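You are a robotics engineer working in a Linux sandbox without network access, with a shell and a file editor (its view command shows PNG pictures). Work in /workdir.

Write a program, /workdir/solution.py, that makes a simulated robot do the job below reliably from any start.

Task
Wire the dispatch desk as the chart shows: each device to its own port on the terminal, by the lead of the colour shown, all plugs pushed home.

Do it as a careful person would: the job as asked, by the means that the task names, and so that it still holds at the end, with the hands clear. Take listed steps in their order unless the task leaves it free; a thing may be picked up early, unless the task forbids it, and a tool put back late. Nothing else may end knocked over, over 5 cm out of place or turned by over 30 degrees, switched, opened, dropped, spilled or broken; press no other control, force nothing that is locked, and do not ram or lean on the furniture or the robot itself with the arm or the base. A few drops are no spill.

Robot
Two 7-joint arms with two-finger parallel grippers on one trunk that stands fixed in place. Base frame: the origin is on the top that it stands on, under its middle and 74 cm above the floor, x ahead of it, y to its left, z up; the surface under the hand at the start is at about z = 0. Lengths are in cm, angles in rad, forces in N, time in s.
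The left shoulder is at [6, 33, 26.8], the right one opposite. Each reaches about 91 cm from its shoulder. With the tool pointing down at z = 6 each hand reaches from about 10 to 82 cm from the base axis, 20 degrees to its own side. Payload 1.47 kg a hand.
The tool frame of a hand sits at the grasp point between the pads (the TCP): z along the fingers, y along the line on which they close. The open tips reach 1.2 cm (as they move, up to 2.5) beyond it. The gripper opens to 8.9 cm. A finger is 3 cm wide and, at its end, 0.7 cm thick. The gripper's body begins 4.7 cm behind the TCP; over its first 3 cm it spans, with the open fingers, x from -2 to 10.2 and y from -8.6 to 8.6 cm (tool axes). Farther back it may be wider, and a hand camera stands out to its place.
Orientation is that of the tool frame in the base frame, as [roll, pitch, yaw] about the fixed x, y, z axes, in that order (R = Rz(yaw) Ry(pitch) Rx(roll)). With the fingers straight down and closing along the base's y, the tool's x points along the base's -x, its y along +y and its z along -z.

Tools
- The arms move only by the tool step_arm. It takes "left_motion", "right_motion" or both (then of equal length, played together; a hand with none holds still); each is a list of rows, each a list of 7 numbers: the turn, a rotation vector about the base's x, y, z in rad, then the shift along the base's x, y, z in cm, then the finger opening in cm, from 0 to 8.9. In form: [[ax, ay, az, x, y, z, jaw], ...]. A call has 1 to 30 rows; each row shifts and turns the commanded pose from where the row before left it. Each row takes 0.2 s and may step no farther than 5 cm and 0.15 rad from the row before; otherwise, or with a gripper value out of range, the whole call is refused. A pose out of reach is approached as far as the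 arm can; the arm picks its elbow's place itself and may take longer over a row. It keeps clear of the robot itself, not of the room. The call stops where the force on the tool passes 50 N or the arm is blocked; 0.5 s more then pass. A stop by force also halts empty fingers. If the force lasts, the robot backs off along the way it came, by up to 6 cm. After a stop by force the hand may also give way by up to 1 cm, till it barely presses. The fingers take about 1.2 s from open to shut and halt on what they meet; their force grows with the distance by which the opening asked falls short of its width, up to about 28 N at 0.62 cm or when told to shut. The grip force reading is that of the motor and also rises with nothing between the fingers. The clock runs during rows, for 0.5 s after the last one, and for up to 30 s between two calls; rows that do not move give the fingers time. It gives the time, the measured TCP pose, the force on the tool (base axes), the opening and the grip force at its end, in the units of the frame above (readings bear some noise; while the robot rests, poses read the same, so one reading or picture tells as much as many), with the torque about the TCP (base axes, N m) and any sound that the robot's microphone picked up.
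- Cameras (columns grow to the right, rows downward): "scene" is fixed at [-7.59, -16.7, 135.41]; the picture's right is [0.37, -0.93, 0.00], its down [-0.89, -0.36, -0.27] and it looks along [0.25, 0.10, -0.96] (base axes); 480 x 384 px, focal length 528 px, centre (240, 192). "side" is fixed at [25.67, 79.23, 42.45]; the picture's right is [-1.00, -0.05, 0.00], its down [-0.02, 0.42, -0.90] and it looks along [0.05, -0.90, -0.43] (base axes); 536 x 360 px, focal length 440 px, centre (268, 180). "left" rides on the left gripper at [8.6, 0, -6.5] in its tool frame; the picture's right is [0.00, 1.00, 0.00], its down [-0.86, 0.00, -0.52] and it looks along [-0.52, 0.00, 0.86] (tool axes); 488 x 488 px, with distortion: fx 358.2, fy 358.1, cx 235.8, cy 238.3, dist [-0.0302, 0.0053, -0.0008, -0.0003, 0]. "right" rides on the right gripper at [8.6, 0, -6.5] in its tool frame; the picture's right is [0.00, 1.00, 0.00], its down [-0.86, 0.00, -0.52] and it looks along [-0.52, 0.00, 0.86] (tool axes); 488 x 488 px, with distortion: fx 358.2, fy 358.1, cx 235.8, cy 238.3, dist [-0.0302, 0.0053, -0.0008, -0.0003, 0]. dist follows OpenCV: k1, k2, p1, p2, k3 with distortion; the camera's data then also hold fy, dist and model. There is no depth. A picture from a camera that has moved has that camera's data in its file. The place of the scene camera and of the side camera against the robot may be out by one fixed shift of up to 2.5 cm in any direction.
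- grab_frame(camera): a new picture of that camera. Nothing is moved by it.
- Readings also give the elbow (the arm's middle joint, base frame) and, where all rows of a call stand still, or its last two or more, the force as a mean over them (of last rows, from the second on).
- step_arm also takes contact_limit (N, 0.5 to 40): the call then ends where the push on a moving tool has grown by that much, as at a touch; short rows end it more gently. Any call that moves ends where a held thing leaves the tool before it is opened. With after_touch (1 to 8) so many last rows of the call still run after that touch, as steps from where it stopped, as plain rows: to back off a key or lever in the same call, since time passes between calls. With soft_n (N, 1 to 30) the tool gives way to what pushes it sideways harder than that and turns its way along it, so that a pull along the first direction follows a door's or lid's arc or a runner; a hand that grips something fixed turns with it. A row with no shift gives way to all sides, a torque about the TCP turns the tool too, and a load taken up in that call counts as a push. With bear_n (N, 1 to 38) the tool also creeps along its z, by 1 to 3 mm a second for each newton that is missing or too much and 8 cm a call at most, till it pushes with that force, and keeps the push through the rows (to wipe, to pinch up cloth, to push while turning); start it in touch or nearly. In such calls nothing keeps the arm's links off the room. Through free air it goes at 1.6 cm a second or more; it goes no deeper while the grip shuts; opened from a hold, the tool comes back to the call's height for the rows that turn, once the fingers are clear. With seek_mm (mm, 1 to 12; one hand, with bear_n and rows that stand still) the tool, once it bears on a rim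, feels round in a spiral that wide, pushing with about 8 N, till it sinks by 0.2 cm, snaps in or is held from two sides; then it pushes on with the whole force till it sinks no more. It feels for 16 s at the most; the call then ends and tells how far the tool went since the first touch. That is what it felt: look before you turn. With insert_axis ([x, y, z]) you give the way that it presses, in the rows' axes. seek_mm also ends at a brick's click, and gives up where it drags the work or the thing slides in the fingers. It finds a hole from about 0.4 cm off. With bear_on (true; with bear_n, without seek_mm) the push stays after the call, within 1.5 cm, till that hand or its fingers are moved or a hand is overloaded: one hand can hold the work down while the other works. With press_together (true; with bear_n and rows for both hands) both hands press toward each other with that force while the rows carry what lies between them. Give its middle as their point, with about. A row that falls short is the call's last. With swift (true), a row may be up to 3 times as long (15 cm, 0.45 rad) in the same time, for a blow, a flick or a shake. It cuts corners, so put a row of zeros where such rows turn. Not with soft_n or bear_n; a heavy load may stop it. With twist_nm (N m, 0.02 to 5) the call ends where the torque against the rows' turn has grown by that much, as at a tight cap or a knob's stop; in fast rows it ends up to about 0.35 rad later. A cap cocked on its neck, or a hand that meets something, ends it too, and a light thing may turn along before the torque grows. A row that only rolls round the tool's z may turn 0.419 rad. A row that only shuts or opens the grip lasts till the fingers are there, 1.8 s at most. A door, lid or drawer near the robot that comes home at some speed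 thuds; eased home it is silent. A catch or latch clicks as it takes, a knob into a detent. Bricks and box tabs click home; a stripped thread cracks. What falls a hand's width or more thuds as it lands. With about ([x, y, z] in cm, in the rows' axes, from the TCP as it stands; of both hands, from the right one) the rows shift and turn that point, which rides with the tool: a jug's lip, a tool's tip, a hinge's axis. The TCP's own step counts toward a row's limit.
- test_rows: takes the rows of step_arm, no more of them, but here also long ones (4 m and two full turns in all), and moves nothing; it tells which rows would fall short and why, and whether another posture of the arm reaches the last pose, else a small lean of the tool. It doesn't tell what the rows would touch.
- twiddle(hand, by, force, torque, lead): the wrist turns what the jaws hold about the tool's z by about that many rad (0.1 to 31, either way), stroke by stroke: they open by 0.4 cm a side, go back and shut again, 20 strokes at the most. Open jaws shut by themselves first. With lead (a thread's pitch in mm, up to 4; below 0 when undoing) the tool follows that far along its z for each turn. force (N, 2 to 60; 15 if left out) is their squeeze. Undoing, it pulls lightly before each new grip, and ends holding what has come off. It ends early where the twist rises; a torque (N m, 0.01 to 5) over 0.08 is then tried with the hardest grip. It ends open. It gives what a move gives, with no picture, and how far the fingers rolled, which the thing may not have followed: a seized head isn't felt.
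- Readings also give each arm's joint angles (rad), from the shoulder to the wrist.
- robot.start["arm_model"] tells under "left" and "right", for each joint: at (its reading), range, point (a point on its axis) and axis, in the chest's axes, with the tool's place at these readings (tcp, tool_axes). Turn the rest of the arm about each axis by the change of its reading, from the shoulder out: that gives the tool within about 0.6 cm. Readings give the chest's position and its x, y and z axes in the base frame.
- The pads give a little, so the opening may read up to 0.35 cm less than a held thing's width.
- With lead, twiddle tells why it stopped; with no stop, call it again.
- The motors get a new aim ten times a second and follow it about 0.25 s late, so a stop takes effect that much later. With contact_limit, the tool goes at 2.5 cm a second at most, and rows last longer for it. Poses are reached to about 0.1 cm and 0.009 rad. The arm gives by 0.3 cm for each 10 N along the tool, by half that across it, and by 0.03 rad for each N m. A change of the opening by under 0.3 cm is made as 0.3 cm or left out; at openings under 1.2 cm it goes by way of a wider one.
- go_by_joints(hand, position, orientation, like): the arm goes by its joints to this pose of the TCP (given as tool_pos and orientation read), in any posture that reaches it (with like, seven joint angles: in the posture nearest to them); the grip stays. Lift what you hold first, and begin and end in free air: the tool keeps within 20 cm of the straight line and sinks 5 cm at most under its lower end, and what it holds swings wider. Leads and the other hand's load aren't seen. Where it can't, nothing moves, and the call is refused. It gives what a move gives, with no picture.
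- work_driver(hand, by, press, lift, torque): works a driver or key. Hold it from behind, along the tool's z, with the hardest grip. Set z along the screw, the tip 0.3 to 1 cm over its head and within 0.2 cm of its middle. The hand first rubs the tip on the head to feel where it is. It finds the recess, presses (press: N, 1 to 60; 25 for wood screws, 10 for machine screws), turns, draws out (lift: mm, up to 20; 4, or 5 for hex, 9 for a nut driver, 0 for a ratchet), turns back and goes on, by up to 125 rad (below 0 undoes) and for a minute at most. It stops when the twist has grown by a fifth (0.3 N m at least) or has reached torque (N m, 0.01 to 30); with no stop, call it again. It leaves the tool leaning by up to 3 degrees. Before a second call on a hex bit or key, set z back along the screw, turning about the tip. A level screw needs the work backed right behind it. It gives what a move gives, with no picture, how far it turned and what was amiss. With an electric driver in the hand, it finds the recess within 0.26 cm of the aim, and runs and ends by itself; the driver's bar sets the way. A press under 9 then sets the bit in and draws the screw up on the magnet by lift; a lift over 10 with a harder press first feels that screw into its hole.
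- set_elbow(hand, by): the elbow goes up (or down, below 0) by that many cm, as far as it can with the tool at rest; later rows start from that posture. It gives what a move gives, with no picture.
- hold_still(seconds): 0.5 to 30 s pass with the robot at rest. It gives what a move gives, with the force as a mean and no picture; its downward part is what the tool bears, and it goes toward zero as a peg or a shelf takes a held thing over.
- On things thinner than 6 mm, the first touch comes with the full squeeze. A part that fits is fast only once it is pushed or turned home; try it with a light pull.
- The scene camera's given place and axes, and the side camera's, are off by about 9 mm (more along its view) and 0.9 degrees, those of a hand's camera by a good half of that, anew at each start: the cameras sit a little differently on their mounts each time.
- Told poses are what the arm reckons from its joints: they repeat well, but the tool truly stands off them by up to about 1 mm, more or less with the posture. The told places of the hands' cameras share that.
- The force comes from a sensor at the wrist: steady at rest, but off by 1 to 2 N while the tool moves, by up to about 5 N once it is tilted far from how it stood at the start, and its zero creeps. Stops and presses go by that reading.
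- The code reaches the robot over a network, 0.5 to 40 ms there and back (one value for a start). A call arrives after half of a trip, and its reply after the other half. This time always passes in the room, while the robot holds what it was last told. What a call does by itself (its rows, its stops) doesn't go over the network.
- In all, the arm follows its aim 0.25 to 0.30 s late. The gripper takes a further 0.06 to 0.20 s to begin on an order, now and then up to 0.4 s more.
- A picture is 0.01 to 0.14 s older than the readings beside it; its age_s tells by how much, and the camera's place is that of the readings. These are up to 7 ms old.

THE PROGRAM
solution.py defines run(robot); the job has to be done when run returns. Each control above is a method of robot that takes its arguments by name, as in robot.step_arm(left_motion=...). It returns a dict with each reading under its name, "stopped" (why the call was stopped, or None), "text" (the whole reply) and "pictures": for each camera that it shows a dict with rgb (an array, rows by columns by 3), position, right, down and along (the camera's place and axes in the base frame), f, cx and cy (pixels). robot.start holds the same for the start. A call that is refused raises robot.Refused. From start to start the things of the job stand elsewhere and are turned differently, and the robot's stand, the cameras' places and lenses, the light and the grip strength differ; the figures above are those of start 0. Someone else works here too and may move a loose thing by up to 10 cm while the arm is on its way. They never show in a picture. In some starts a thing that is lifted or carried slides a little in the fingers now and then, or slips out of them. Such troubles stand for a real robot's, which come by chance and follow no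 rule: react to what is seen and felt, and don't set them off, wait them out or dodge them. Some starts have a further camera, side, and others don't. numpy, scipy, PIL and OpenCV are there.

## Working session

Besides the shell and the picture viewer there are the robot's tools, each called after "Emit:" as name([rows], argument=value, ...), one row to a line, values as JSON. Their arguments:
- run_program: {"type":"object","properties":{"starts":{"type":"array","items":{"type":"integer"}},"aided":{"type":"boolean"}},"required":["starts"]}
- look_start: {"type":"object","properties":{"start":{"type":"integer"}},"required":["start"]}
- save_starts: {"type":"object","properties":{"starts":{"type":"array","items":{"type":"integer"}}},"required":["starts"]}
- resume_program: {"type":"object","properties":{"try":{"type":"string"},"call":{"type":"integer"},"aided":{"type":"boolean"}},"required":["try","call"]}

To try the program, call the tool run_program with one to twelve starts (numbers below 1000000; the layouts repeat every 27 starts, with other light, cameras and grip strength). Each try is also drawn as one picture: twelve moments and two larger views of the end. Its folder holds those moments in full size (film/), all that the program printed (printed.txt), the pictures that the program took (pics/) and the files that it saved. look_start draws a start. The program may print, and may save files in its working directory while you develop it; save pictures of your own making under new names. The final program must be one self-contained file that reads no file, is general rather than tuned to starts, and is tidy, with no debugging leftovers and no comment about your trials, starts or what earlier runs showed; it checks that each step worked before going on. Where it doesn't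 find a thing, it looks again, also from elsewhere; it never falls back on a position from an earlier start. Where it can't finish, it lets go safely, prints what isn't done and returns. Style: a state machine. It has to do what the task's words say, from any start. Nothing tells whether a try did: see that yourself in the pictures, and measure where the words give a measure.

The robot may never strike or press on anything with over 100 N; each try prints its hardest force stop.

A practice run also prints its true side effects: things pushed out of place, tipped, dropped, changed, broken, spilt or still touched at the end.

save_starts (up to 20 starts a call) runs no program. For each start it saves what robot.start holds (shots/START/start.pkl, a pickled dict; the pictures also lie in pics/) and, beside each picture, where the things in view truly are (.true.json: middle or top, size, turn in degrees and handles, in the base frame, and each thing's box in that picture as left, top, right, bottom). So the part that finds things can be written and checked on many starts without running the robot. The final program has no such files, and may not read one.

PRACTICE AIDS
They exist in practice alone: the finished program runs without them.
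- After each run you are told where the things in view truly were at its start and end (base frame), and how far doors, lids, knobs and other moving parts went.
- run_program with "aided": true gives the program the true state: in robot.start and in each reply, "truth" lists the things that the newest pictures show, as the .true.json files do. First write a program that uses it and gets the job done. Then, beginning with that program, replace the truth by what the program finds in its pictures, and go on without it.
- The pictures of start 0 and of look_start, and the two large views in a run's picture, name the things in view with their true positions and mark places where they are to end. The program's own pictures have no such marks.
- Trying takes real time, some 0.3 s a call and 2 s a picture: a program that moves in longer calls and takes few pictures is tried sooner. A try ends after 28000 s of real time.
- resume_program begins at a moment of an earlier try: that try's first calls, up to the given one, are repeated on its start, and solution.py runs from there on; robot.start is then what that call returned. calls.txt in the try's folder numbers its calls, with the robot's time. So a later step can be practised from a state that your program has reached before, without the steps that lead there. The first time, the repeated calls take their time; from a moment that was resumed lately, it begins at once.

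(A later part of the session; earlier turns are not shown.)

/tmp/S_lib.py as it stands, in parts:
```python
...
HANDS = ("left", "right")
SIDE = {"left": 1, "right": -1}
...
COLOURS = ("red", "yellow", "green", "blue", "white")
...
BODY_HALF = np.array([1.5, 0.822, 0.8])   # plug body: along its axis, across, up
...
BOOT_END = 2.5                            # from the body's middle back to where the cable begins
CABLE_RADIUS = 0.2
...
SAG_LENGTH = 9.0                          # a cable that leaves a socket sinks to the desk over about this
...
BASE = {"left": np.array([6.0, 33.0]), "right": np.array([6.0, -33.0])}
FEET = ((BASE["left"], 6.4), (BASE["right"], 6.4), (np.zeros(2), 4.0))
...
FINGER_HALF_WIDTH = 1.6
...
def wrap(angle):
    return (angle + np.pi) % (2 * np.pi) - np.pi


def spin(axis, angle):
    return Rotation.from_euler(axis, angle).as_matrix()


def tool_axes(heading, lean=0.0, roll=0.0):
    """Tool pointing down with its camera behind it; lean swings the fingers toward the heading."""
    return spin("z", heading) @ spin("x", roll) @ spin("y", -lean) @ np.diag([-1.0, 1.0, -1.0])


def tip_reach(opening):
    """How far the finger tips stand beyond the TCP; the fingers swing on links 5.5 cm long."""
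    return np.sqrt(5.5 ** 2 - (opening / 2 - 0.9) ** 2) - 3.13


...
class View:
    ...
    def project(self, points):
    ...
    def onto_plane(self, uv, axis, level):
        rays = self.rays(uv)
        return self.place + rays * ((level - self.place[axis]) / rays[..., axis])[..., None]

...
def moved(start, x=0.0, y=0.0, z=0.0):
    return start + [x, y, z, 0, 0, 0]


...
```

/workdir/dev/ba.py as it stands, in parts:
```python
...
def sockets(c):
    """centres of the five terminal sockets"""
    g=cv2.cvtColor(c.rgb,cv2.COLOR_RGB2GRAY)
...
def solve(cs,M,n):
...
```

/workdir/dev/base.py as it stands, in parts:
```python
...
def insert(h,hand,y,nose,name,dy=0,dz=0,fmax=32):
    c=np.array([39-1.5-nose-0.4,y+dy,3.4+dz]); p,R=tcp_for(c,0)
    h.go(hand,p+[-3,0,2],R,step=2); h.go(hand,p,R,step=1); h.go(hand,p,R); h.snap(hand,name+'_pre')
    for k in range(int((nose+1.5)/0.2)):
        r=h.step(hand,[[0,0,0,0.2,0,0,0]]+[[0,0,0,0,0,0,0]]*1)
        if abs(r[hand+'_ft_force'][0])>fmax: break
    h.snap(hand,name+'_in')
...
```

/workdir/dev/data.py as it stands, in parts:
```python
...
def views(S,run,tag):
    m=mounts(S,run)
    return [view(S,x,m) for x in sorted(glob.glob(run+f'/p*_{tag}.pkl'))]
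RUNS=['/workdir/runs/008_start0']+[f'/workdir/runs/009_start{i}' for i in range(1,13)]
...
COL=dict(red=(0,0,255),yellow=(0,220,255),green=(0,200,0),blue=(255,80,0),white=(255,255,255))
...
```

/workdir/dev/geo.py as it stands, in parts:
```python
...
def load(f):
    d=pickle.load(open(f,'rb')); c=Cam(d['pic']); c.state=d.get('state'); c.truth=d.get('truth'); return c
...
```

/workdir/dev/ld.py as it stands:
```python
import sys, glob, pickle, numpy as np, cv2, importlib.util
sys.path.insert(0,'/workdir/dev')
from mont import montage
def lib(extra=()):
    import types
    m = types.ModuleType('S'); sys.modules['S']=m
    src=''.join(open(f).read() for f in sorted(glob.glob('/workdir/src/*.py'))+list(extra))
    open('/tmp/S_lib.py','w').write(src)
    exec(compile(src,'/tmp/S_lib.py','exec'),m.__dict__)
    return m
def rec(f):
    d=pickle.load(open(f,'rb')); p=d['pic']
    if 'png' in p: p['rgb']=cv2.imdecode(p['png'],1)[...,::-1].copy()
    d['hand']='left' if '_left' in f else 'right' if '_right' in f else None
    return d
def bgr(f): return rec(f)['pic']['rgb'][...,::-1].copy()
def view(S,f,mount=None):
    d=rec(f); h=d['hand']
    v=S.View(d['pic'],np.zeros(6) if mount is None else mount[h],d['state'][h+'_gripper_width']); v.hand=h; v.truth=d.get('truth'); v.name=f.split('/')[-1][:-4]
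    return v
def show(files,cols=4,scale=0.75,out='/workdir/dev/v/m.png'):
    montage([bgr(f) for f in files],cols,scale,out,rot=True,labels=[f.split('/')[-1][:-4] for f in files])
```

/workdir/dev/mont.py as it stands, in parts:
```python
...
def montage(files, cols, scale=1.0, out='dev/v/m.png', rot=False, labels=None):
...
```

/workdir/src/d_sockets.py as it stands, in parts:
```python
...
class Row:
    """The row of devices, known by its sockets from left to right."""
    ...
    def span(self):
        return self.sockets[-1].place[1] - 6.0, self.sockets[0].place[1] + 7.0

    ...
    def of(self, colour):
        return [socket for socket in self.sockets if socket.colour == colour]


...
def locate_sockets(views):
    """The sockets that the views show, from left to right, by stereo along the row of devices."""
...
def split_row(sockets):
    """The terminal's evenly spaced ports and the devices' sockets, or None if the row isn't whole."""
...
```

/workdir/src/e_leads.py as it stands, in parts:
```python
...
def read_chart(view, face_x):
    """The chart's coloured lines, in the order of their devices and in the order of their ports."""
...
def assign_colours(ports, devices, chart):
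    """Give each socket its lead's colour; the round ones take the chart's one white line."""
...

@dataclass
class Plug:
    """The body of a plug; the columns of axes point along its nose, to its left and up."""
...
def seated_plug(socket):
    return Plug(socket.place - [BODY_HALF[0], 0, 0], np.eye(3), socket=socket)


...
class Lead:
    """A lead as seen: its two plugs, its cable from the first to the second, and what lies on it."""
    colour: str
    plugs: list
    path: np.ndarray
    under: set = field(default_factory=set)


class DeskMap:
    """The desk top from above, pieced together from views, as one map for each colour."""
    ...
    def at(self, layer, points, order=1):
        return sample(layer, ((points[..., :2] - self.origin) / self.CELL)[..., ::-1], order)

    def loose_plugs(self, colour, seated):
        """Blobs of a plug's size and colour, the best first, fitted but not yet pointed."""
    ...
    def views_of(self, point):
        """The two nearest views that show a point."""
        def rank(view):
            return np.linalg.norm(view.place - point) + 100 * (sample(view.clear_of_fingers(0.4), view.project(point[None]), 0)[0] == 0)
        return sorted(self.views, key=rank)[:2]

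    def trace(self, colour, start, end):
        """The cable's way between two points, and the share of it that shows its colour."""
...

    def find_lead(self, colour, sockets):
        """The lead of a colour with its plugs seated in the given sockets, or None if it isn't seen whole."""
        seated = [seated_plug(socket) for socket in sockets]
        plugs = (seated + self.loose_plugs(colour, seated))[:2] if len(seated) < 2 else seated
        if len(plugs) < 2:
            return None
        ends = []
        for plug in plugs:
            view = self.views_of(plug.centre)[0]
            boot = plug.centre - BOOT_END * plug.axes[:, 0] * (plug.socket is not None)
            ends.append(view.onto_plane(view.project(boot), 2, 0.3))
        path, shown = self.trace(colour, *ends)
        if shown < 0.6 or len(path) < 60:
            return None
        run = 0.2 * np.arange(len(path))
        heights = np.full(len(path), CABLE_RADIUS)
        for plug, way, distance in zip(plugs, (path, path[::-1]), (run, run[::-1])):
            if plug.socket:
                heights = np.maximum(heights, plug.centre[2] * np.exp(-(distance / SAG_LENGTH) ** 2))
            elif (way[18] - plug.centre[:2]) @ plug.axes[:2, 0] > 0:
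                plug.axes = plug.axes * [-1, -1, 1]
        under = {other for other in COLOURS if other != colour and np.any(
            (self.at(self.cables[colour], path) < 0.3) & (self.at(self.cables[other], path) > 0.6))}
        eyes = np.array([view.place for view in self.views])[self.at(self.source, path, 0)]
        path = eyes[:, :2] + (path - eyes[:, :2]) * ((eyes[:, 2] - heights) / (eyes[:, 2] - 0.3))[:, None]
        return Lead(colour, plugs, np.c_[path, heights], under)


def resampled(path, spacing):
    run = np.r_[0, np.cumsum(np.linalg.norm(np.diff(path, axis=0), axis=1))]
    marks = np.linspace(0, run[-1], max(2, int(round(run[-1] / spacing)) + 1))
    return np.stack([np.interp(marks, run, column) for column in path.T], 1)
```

View /workdir/dev/v/m.png

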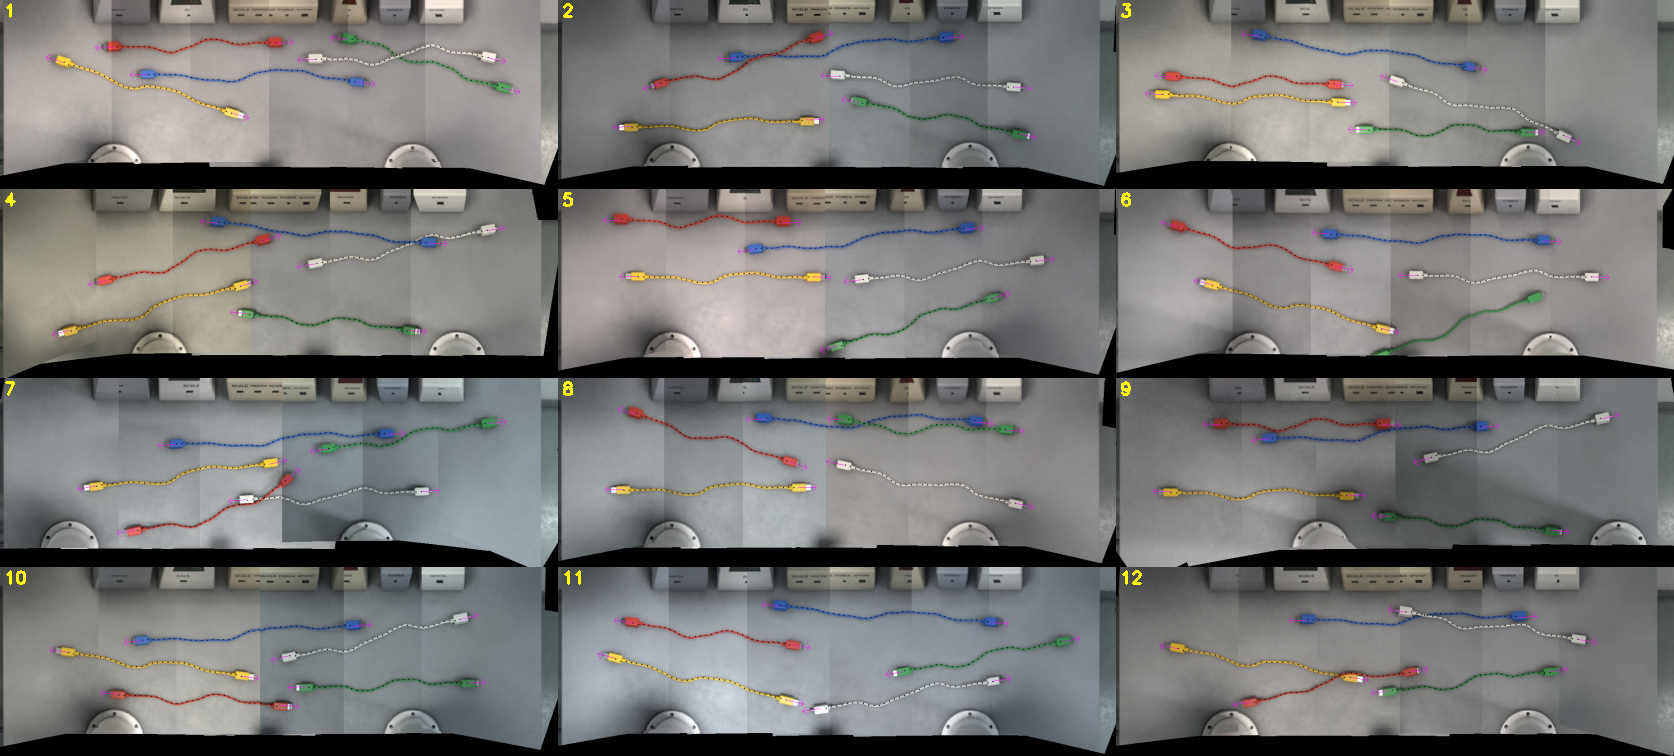

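```bash
cd /workdir; cat > src/f_model.py <<'EOF'


# ------------------------------------------------------------------- models of lead and hand

NODES = 13
STIFFNESS = 500.0        # a cable's bending stiffness, and ...
PLUG_DRAG = 10.0         # ... a plug's friction, both against the friction of 1 cm of cable
DEVICE_HEIGHT = 14.0
GRIP_JAW = 2.6
GRIP_LEAN = np.radians(12)
GRIP_BACK = 0.6          # the pads' middle stands this far behind the middle of the plug's body
LIFT = 5.0

# Corners of the hand at GRIP_JAW: forward, sideways and up from the middle of the finger tips.
HAND_CORNERS = np.array([(ahead, sign * aside, above) for sign in (1, -1) for aheads, aside, above in (
    ((-1.6, 1.6), 2.0, 0.0), ((-0.8, 0.8), 2.75, 0.8), ((-1.7, 1.7), 3.4, 3.8), ((-2.0, 2.0), 6.3, 6.8),
    ((-3.7, 3.7), 3.0, 9.5), ((-2.0, 2.0), 6.3, 9.5), ((5.8,), 2.0, 11.5), ((-11.0,), 2.0, 9.5),
    ((-11.0, 5.8), 4.0, 15.0)) for ahead in aheads])


def ramp(value, low, high):
    """0 at low, 1 at high, straight between and level beyond."""
    return np.clip((value - low) / (high - low), 0, 1)


def flat_unit(heading):
    return np.stack([np.cos(heading), np.sin(heading)], -1)


def refined(lines, times):
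    """Polylines (along the last axis but one) with each stretch cut into so many parts."""
    count = lines.shape[-2]
    marks = np.linspace(0, count - 1, (count - 1) * times + 1)
    weights = np.maximum(0, 1 - np.abs(marks[:, None] - np.arange(count)))
    return weights @ lines


def directions(nodes):
    steps = np.diff(nodes, axis=-2)
    return np.unwrap(np.arctan2(steps[..., 1], steps[..., 0]))


def dragged(nodes, held, tracks, seated):
    """The shapes that a lead takes while one of its nodes is led along each of the tracks.

    The lead is a stiff rod that slides on the desk. tracks holds x, y and the turn since the
    start for each step; seated lists the nodes that sit in a socket.
    """
    count = len(nodes) - 1
    length = np.linalg.norm(np.diff(nodes, axis=0), axis=1).mean()
    start = directions(nodes)
    index = np.arange(count + 1)
    lever = length * ((index[:count] < index[:, None]) * 1.0 - (index[:count] < held))
    bending = np.diff(np.eye(count), axis=0)
    bending = STIFFNESS / length * bending.T @ bending
    friction = np.r_[PLUG_DRAG, np.full(count - 1, length), PLUG_DRAG]
    clamp, turning = np.zeros(count), np.zeros(count)
    for node in (held, *seated):
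        friction *= 0.1 + 0.9 * ramp(np.abs(index - node) * length, 6.0, 14.0)
        clamp[min(node, count - 1)] = 20 * STIFFNESS
    turning[min(held, count - 1)] = 1
    anchored = np.isin(index, seated)
    angles = np.tile(start, (len(tracks), 1))
    shapes = [np.tile(nodes, (len(tracks), 1, 1))]
    for step in tracks.transpose(1, 0, 2)[1:]:
        rest = np.where(anchored[:, None], nodes, shapes[-1])
        for _ in range(5):
            slip = step[:, None, :2] + lever @ flat_unit(angles) - rest
            weights = np.where(anchored, 60.0, friction / (np.linalg.norm(slip, axis=2) + 0.15))
            pull = lever.T @ (weights[..., None] * slip)
            slope = (np.sum(pull * flat_unit(angles + np.pi / 2), 2) + angles @ bending
                     + clamp * (angles - start - turning * step[:, 2:]))
            curve = (lever.T * weights[:, None]) @ lever * np.cos(angles[:, None] - angles[..., None])
            curve += bending + np.eye(count) * (clamp + np.linalg.norm(pull, axis=2))[:, None]
            angles = angles - np.linalg.solve(curve, slope[..., None])[..., 0]
        shapes.append(step[:, None, :2] + lever @ flat_unit(angles))
    return np.stack(shapes, 1)


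def grip_poses(spots, lean=0.0, roll=0.0, floor=0.1, back=0.0):
    """Tool poses for gripping at spots (x, y, heading), with the lowest corner of a finger at floor."""
    height = floor + FINGER_HALF_WIDTH * np.sin(lean) + (GRIP_JAW / 2 + 0.7) * abs(np.sin(roll))
    offset = [-back, 0, height] - tip_reach(2 * BODY_HALF[1]) * tool_axes(0.0, lean, roll)[:, 2]
    heading = spots[..., 2]
    places = spots[..., :2] + offset[0] * flat_unit(heading) + offset[1] * flat_unit(heading + np.pi / 2)
    return np.stack(np.broadcast_arrays(places[..., 0], places[..., 1], offset[2], heading, lean, roll), -1)


def hand_points(poses, corners):
    turns = Rotation.from_euler("ZXY", poses.reshape(-1, 6)[:, [3, 5, 4]] * [1, 1, -1]).as_matrix()
    points = (corners - [0, 0, tip_reach(GRIP_JAW)]) @ turns.transpose(0, 2, 1)
    return poses[..., None, :3] + points.reshape(poses.shape[:-1] + (-1, 3))


def hand_room(poses, row):
    """How far the hand stays from the devices and from the robot's feet."""
    x, y, z = np.moveaxis(hand_points(poses, HAND_CORNERS), -1, 0)
    rooms = [np.max([row.face_x - x, z - DEVICE_HEIGHT, row.span[0] - y, y - row.span[1]], 0)]
    rooms += [np.hypot(x - foot[0], y - foot[1]) - radius - 1.0 for foot, radius in FEET]
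    return np.min(rooms, (0, -1))


def arm_strain(hand, poses):
    """0 for poses that an arm takes with ease, 1 and more for those at the end of its range."""
    wrist = hand_points(poses, np.array([[0.0, 0.0, 22.0]]))[..., 0, :2] - BASE[hand]
    distance = np.linalg.norm(wrist, axis=-1)
    twist = np.degrees(SIDE[hand] * (poses[..., 3] - np.arctan2(wrist[..., 1], wrist[..., 0])))
    return (2 * ramp(distance, 21, 17) + 2 * ramp(distance, 66, 84)
            + 2 * ramp(twist, -25, -125) + 2 * ramp(twist, 220, 320))
EOF
cat > src/g_plan.py <<'EOF'


# ----------------------------------------------------------------------------------- planning

AIM_GAP = 4.0            # from the plug's body to the device, where the aim is taken


@dataclass
class Move:
    """One grip and carry: into a socket, or to a better place on the desk."""
    cost: float
    hand: str
    lead: Lead
    plug: Plug               # None for a grip on the cable
    spot: np.ndarray         # x, y and the hand's heading at the grip
    style: dict              # the arguments of grip_poses
    way: np.ndarray          # the spots through which the grip is carried
    shape: np.ndarray        # how the lead is expected to lie afterwards
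    socket: Socket = None

    @property
    def grip(self):
        return grip_poses(self.spot, **self.style)

    @property
    def carry(self):
        return [moved(step, z=LIFT) for step in grip_poses(self.way, **self.style)]


class Planner:
    """Weighs the next moves. Costs count roughly the further moves that they are likely to cause."""

    def __init__(self, row, leads):
        self.row = row
        self.leads = leads
        self.nodes = {lead.colour: resampled(lead.path[:, :2], lead.length / (NODES - 1), NODES) for lead in leads}
        self.trees = {lead.colour: cKDTree(lead.path[:, :2]) for lead in leads}

    def moves(self):
        moves = []
        for lead in self.leads:
            if not lead.done:
                nodes = self.nodes[lead.colour]
                before = self.trouble(lead, nodes[None], lead.loose_ends)[0]
                for move in (*self.insertions(lead), *self.shifts(lead)):
                    move.cost -= before
                    moves.append(move)
        return sorted(moves, key=lambda move: move.cost)

    def others(self, lead):
        return [other for other in self.leads if other is not lead]

    def distance(self, other, points):
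        return self.trees[other.colour].query(points, distance_upper_bound=8.0)[0]

    def plug_spots(self, shapes, end):
        """Where the plug at one end of the shapes lies; its heading counts the turn that it needs."""
        angles = directions(shapes)
        chord = shapes[..., -1, :] - shapes[..., 0, :]
        bearing = np.arctan2(chord[..., 0], -chord[..., 1]) - np.pi / 2
        angles = angles + 2 * np.pi * np.round((bearing - angles.mean(-1)) / (2 * np.pi))[..., None]
        heading = angles[..., -1] if end else angles[..., 0] + np.pi
        return np.concatenate([shapes[..., -end, :], heading[..., None]], -1)

    def clutter(self, lead, spots, back, doubt):
        """How much other leads hinder the fingers at the spots: those that lie flat, and those that stand higher."""
        flat, high = np.zeros(len(spots)), np.zeros(len(spots))
        for other in self.others(lead):
            points = other.solid
            offsets = points[:, :2] - spots[:, None, :2]
            along = np.abs(np.sum(offsets * flat_unit(spots[:, None, 2]), 2) + back)
            aside = np.abs(np.sum(offsets * flat_unit(spots[:, None, 2] + np.pi / 2), 2))
            raised = points[:, 2] > 0.55
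            gap = np.maximum(along - FINGER_HALF_WIDTH, aside - np.where(points[:, 2] > 1.2, 2.6, 2.0))
            near = ramp(gap, 0.45 + doubt, 0.15 - 0.5 * doubt)
            on_top = (other.colour in lead.under) & (aside < 0.6)
            flat = np.maximum(flat, near.max(1))
            high = np.maximum(high, (near * (raised | on_top)).max(1))
        return flat, high

    def plug_trouble(self, lead, shapes, end):
        """How hard it would be to take the plug at one end of the shapes straight to its socket."""
        spots = self.plug_spots(shapes, end)
        poses = grip_poses(spots, GRIP_LEAN, back=GRIP_BACK)
        strain = np.min([arm_strain(hand, poses) for hand in HANDS], 0)
        flat, high = self.clutter(lead, spots, GRIP_BACK, 1.5)
        room = hand_room(poses, self.row)
        astray = ramp(spots[:, 0], 14.0, 4.0) + 2 * ramp(np.abs(spots[:, 1] - self.row.middle), 50.0, 58.0)
        return np.minimum(strain + ramp(room, 3.0, 0.0) + 0.2 * flat + high, 1.3) + astray + 0.15 * np.maximum(-room, 0)

    def trouble(self, lead, shapes, loose):
        """What a lead that lies in the shapes with these ends loose would still cost, itself and the others."""
        cost = np.zeros(len(shapes))
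        troubles = {end: self.plug_trouble(lead, shapes, end) for end in loose}
        if len(loose) == 1:
            cost += troubles[loose[0]]
        elif loose:
            pulls = [(1 - 2 * end) * (self.row.of(lead.colour)[end].place[1] - shapes[:, -end, 1]) for end in loose]
            cost += np.min([troubles[end] + troubles[1 - end] * (0.2 + 0.8 * ramp(pulls[end], 12.0, 0.0))
                            + 1.5 * ramp(pulls[end], -12.0, -30.0) for end in loose], 0)
        points = refined(shapes, 5)
        for other in self.others(lead):
            crossed = ramp(self.distance(other, points).min(1), 1.5, 0.4)
            if not other.done:
                cost += crossed * (0.25 if loose else 0.5)
            elif loose and other.colour in lead.under:
                cost += crossed * 0.5
            for end in other.loose_ends:
                gap = np.linalg.norm(points - other.plugs[end].centre[:2], axis=2).min(1)
                cost += ramp(gap, 4.0, 1.5) * (0.8 if len(other.loose_ends) == 1 else 0.4)
        return cost

    def risk(self, lead, held, films):
        """What may go wrong while a lead is dragged through the shapes of each film."""
        cost = np.zeros(len(films))
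        carried = refined(films[:, :, held], 4)
        for other in self.others(lead):
            if other.colour in lead.under:
                cost += 0.3 + 0.7 * (self.distance(other, carried).min(1) < 0.6)
            for end in lead.loose_ends:
                if end * (NODES - 1) != held:
                    gaps, index = self.trees[other.colour].query(refined(films[:, :, -end], 3), distance_upper_bound=3.0)
                    heights = np.r_[other.path[:, 2], 0][index]
                    cost += np.max(ramp(gaps, 2.0, 1.0) * (0.15 + 0.5 * ramp(heights, 0.4, 2.0)), 1)
        for end in lead.loose_ends:
            trail = films[:, :, -end]
            cost += ramp(trail[..., 0].max(1) - np.maximum(trail[:, 0, 0], self.row.face_x - 4), 0.0, 4.0)
            for foot, radius in FEET:
                cost += 0.5 * ramp(np.linalg.norm(trail[:, 1:] - foot, axis=2).min(1), radius + 2, radius - 1)
        return cost

    def tautness(self, lead, held, tracks):
        """How much tighter than is good the cable between a seated plug and the grip would be drawn."""
        nodes, worst = self.nodes[lead.colour], np.zeros(len(tracks))
        for end in lead.seated_ends:
            boot = lead.plugs[end].centre[:2] - [BOOT_END, 0]
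            length = abs(held / (NODES - 1) - end) * lead.length - 2 * BOOT_END
            away = directions(nodes)[min(held, NODES - 2)] + np.pi * (1 - end)
            slack = length - np.linalg.norm(tracks[..., :2] + BOOT_END * flat_unit(away + tracks[..., 2]) - boot, axis=2)
            worst = np.minimum(slack[:, 0], 3.0) - slack.min(1)
        return np.maximum(worst, 0)

    def outcomes(self, lead, held, ways, loose):
        """Cost and final shape of a lead for each way of the held node."""
        tracks = refined(ways - [0, 0, ways[0, 0, 2]], 10)
        films = dragged(self.nodes[lead.colour], held, tracks, [end * (NODES - 1) for end in lead.seated_ends])
        travel = np.linalg.norm(np.diff(ways[..., :2], axis=1), axis=2).sum(1)
        cost = (self.trouble(lead, films[:, -1], loose) + self.risk(lead, held, films)
                + self.tautness(lead, held, tracks) + 0.003 * travel)
        return cost, films[:, -1]

    def offers(self, lead, plug, ways, style, costs, shapes, socket=None):
        """The best few of the ways for each hand that can take the grip."""
        grip = grip_poses(ways[0, 0], **style)
        if hand_room(grip, self.row) < 0.4:
            return
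        carries = grip_poses(refined(ways, 5), **style) + [0, 0, LIFT, 0, 0, 0]
        costs = costs + 3 * ramp(hand_room(carries[:, 1:], self.row).min(1), 0.6, -0.4)
        if socket is None:
            costs = costs + 3 * ramp(hand_room(grip_poses(ways[:, -1], **style), self.row), 1.0, 0.0)
        for hand in HANDS:
            strain = arm_strain(hand, carries).max(1)
            for best in np.argsort(costs + strain)[:3]:
                if strain[best] < 1.8:
                    yield Move(costs[best] + strain[best], hand, lead, plug, ways[best, 0], style,
                               ways[best], shapes[best], socket)

    def insertions(self, lead):
        for end in lead.loose_ends:
            plug, socket, side = lead.plugs[end], self.row.of(lead.colour)[end], 1 - 2 * end
            heading = self.plug_spots(self.nodes[lead.colour], end)[2]
            start = np.r_[plug.centre[:2], heading + wrap(plug.heading - heading)]
            goal = np.array([socket.place[0] - BODY_HALF[0] - AIM_GAP, socket.place[1], 0.0])
            ways = [np.linspace(start, goal, 4)]
            for depth in (9, 13, 17, 21, 25):
                for beyond in (-10, 0, 8, 16):
                    turn = np.array([self.row.face_x - depth, goal[1] + side * beyond, 0.6 * start[2]])
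                    lane = np.array([turn[0], start[1] + np.clip((turn[1] - start[1]) / 3, -10, 10), start[2]])
                    ways.append([start, lane, turn, goal])
            ways = np.array(ways)
            costs, shapes = self.outcomes(lead, end * (NODES - 1), ways, [e for e in lead.loose_ends if e != end])
            flat, high = (part[0] for part in self.clutter(lead, start[None], GRIP_BACK, 0.0))
            floor = max(plug.centre[2] - BODY_HALF[2], 0.45 if flat > 0.2 else 0.1)
            style = dict(lean=GRIP_LEAN, floor=floor, back=GRIP_BACK)
            yield from self.offers(lead, plug, ways, style, costs + 0.15 * flat + 2 * high - 1.0, shapes, socket)

    def shifts(self, lead):
        nodes = self.nodes[lead.colour]
        ring = flat_unit(np.radians(np.arange(0, 360, 30)))
        steps = np.array([[*(far * way), turn] for far, turn in ((5, 0), (10, -0.5), (10, 0.5), (17, 0)) for way in ring])
        for held in (0, 2, 4, 6, 8, 10, 12):
            end = {0: 0, NODES - 1: 1}.get(held)
            plug = None if end is None else lead.plugs[end]
            if any(abs(held - end * (NODES - 1)) < 5 for end in lead.seated_ends):
                continue
            if plug:
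                start = np.r_[plug.centre[:2], plug.heading]
            else:
                start = np.r_[nodes[held], directions(nodes)[held - 1:held + 1].mean()]
            ways = np.stack([np.tile(start, (len(steps), 1)), start + steps], 1)
            costs, shapes = self.outcomes(lead, held, ways, lead.loose_ends)
            flat, high = (part[0] for part in self.clutter(lead, start[None], 0.0, 0.0))
            costs = costs + 0.2 + 2 * high + (0.15 * flat if plug else 0.1 + 2 * flat)
            for heading in wrap(start[2]) + np.pi * np.array([-1, 0, 1]):
                for roll in np.radians((0, -16, 16, -28, 28) if plug else (0,)):
                    floor = 0.08 if not plug else 0.45 if flat > 0.2 and not roll else 0.12
                    yield from self.offers(lead, plug, ways + [0, 0, heading - start[2]], dict(roll=roll, floor=floor),
                                           costs + 0.3 * abs(roll), shapes)
EOF
python3 - <<'EOF'
import re
p='/workdir/src/e_leads.py'; s=open(p).read()
s=s.replace('''    """A lead as seen: its two plugs, its cable from the first to the second, and what lies on it."""
    colour: str
    plugs: list
    path: np.ndarray
    under: set = field(default_factory=set)
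''','''    """A lead as seen: the plugs for its left and right socket, the way between them, and what lies on it."""
    colour: str
    plugs: list
    path: np.ndarray
    under: set = field(default_factory=set)

    @property
    def loose_ends(self):
        return [end for end in (0, 1) if self.plugs[end].socket is None]

    @property
    def seated_ends(self):
        return [end for end in (0, 1) if self.plugs[end].socket is not None]

    @property
    def done(self):
        return not self.loose_ends

    @property
    def length(self):
        return np.linalg.norm(np.diff(self.path, axis=0), axis=1).sum()

    @property
    def solid(self):
        """Points all along the cable and round the plugs' bodies."""
        rim = np.array([(along, aside, 0.6) for along in np.linspace(-1.3, 2.3, 7) for aside in (-0.6, 0.6)])
        return np.vstack([self.path, *(plug.centre + rim @ plug.axes.T for plug in self.plugs)])
''')
a=s.index('    def find_lead'); 
s=s[:a]+'''    def find_lead(self, colour, sockets):
        """The lead that belongs in the two sockets, or None if it isn't seen whole."""
        seated = [seated_plug(socket) for socket in sockets if socket.filled]
        plugs = (seated + self.loose_plugs(colour, seated))[:2] if len(seated) < 2 else seated
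        if len(plugs) < 2:
            return None
        if sockets[1].filled != sockets[0].filled:
            plugs = plugs[::-1] if sockets[1].filled else plugs
        else:
            plugs.sort(key=lambda plug: -plug.centre[1])
        ends = []
        for plug in plugs:
            view = self.views_of(plug.centre)[0]
            boot = plug.centre - BOOT_END * plug.axes[:, 0] * (plug.socket is not None)
            ends.append(view.onto_plane(view.project(boot), 2, 0.3))
        path, shown = self.trace(colour, *ends)
        if shown < 0.6 or len(path) < 60:
            return None
        under = {other for other in COLOURS if other != colour and np.any(
            (self.at(self.cables[colour], path) < 0.3) & (self.at(self.cables[other], path) > 0.6))}
        run = 0.2 * np.arange(len(path))
        heights = np.full(len(path), CABLE_RADIUS)
        for plug, way, distance in zip(plugs, (path, path[::-1]), (run, run[::-1])):
            heights = np.maximum(heights, plug.centre[2] * np.exp(-(distance / SAG_LENGTH) ** 2))
            if not plug.socket and (way[18] - plug.centre[:2]) @ plug.axes[:2, 0] > 0:
                plug.axes = plug.axes * [-1, -1, 1]
        eyes = np.array([view.place for view in self.views])[self.at(self.source, path, 0)]
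        path = eyes[:, :2] + (path - eyes[:, :2]) * ((eyes[:, 2] - heights) / (eyes[:, 2] - 0.3))[:, None]
        path = ndimage.gaussian_filter1d(np.c_[path, heights], 3, axis=0, mode="nearest")
        first, last = (10 if plug.socket else 20 for plug in plugs)
        boots = [plug.centre - BOOT_END * plug.axes[:, 0] for plug in plugs]
        path = np.vstack([plugs[0].centre, boots[0], path[first:-last], boots[1], plugs[1].centre])
        return Lead(colour, plugs, resampled(path, 0.25), under)


def resampled(path, spacing=None, count=None):
    """A path with evenly spaced points: about spacing apart, or so many."""
    run = np.r_[0, np.cumsum(np.linalg.norm(np.diff(path, axis=0), axis=1))]
    marks = np.linspace(0, run[-1], count or max(2, int(round(run[-1] / spacing)) + 1))
    return np.stack([np.interp(marks, run, column) for column in path.T], 1)
'''
open(p,'w').write(s)
p='/workdir/src/g_plan.py'; s=open(p).read()
s=s.replace("resampled(lead.path[:, :2], lead.length / (NODES - 1), NODES)","resampled(lead.path[:, :2], count=NODES)")
open(p,'w').write(s)
p='/workdir/src/d_sockets.py'; s=open(p).read()
s=s.replace("@dataclass\nclass Socket","@dataclass(eq=False)\nclass Socket")
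open(p,'w').write(s)
EOF
cat > dev/mk_lay.py <<'EOF'
import sys,time; sys.path.insert(0,'dev')
from data import *
S=lib(); out=[]
for i,r in enumerate(RUNS):
    so=S.locate_sockets(views(S,r,'front')); row=S.Row(so)
    ch=S.read_chart(views(S,r,'chart')[-1],row.face_x); S.assign_colours(*S.split_row(so),ch)
    dm=S.DeskMap(views(S,r,'top'),row)
    leads=[l for l in (dm.find_lead(c,row.of(c)) for c in S.COLOURS) if l]
    print(i,[(l.colour[0],round(l.length,1)) for l in leads])
    out.append((row,leads))
pickle.dump(out,open('dev/lay.pkl','wb'))
EOF
python3 dev/mk_lay.py
cat > dev/t_plan.py <<'EOF'
import sys,time; sys.path.insert(0,'dev')
from data import *
S=lib(); np.set_printoptions(precision=1,suppress=True,linewidth=200)
LAY=pickle.load(open('dev/lay.pkl','rb'))
def plot(row,leads,mv=None,res=0.3):
    im=np.full((int(44/res),int(130/res),3),90,np.uint8); px=lambda p:(int((row.middle+65-p[1])/res),int((43-p[0])/res))
    cv2.rectangle(im,px((39,row.span[1])),px((43,row.span[0])),(160,160,160),-1)
    for f,r in S.FEET: cv2.circle(im,px(f),int(r/res),(200,200,200),1)
    for l in sorted(leads,key=lambda l:-len(l.under)):
        cv2.polylines(im,[np.array([px(p) for p in l.path])],False,COL[l.colour],1,cv2.LINE_AA)
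        for p in l.plugs: cv2.line(im,px(p.centre-1.2*p.axes[:,0]),px(p.centre+1.2*p.axes[:,0]),COL[l.colour],4)
    if mv is not None:
        cv2.polylines(im,[np.array([px(p) for p in mv.way])],False,(255,0,255),1)
        cv2.polylines(im,[np.array([px(p) for p in mv.shape])],False,(0,0,0),1)
    return im
def apply(row,leads,mv):
    l=mv.lead; sh=mv.shape.copy(); plugs=[]
    for e in (0,1):
        d=sh[0]-sh[1] if e==0 else sh[-1]-sh[-2]
        p=l.plugs[e] if l.plugs[e].socket else S.Plug(np.r_[sh[-e],0.8],S.spin('z',np.arctan2(d[1],d[0])))
        if mv.socket is row.of(l.colour)[e]:
            p=S.seated_plug(mv.socket); w=np.clip(1-np.abs(np.arange(13)-12*e)/7,0,1); sh+=w[:,None]*(p.centre[:2]-sh[-e])
        plugs.append(p)
    path=S.resampled(sh,0.25); run=.25*np.arange(len(path)); h=np.full(len(path),.2)
    for p,d in zip(plugs,(run,run[::-1])): h=np.maximum(h,p.centre[2]*np.exp(-(d/10)**2))
    l.plugs=plugs; l.path=np.c_[path,h]
    for o in leads:
        if o is l: continue
        cross=S.cKDTree(o.path[:,:2]).query(path)[0].min()<0.4
        if not cross: l.under.discard(o.colour); o.under.discard(l.colour)
        elif o.colour not in l.under: o.under.add(l.colour)
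if __name__=='__main__':
    ims=[]
    for i in map(int,sys.argv[1:]):
        row,leads=LAY[i]; out=[]; t=time.time()
        for k in range(18):
            ms=S.Planner(row,leads).moves()
            if not ms: break
            m=ms[0]; out.append(f"{m.lead.colour[0]}{'I' if m.socket else 'p' if m.plug else 'c'}{m.hand[0].upper()}{m.cost:.1f}")
            ims.append(plot(row,leads,m)); apply(row,leads,m)
        ims.append(plot(row,leads)); print(i,' '.join(out),'%.0fs'%(time.time()-t))
    montage(ims[:40],4,1.0,'dev/v/m.png',labels=range(99))
EOF
python3 dev/t_plan.py 0 4
```

```text
0 [('r', np.float64(36.9)), ('y', np.float64(39.6)), ('g', np.float64(36.4)), ('b', np.float64(47.7)), ('w', np.float64(39.8))]
1 [('r', np.float64(36.8)), ('y', np.float64(39.6)), ('g', np.float64(36.7)), ('b', np.float64(47.6)), ('w', np.float64(39.7))]
2 [('r', np.float64(36.9)), ('y', np.float64(39.6)), ('g', np.float64(36.7)), ('b', np.float64(47.6)), ('w', np.float64(39.9))]
3 [('r', np.float64(36.9)), ('y', np.float64(39.6)), ('g', np.float64(36.7)), ('b', np.float64(47.6)), ('w', np.float64(39.9))]
4 [('r', np.float64(36.9)), ('y', np.float64(39.7)), ('g', np.float64(36.8)), ('b', np.float64(47.6)), ('w', np.float64(39.9))]
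5 [('r', np.float64(36.8)), ('y', np.float64(39.7)), ('g', np.float64(36.8)), ('b', np.float64(47.6)), ('w', np.float64(39.9))]
6 [('r', np.float64(37.1)), ('y', np.float64(39.6)), ('b', np.float64(47.9)), ('w', np.float64(39.8))]
7 [('r', np.float64(36.7)), ('y', np.float64(39.6)), ('g', np.float64(36.7)), ('b', np.float64(47.4)), ('w', np.float64(39.8))]
8 [('r', np.float64(36.8)), ('y', np.float64(39.6)), ('g', np.float64(36.9)), ('b', np.float64(47.6)), ('w', np.float64(39.9))]
9 [('r', np.float64(36.8)), ('y', np.float64(39.6)), ('g', np.float64(36.8)), ('b', np.float64(47.7)), ('w', np.float64(39.9))]
10 [('r', np.float64(37.1)), ('y', np.float64(39.5)), ('g', np.float64(36.7)), ('b', np.float64(47.7)), ('w', np.float64(39.8))]
11 [('r', np.float64(36.8)), ('y', np.float64(39.6)), ('g', np.float64(36.7)), ('b', np.float64(47.5)), ('w', np.float64(39.8))]
12 [('r', np.float64(37.0)), ('y', np.float64(39.6)), ('g', np.float64(36.8)), ('b', np.float64(47.7)), ('w', np.float64(39.8))]
0 bpR-2.1 bIR-1.1 wIL-2.5 wIL-0.7 bIL-0.8 gIL-0.6 gIR-0.2 yIR-0.3 yIL-0.8 rpR1.6 rIL0.7 rcL0.1 rIL-1.7 10s
4 rIR-1.3 rIL-0.8 gIL-0.6 wcL-0.4 wIL-1.1 wIL-0.7 yIR-0.4 gIR-1.3 yIL-0.8 bIR2.7 9s
```

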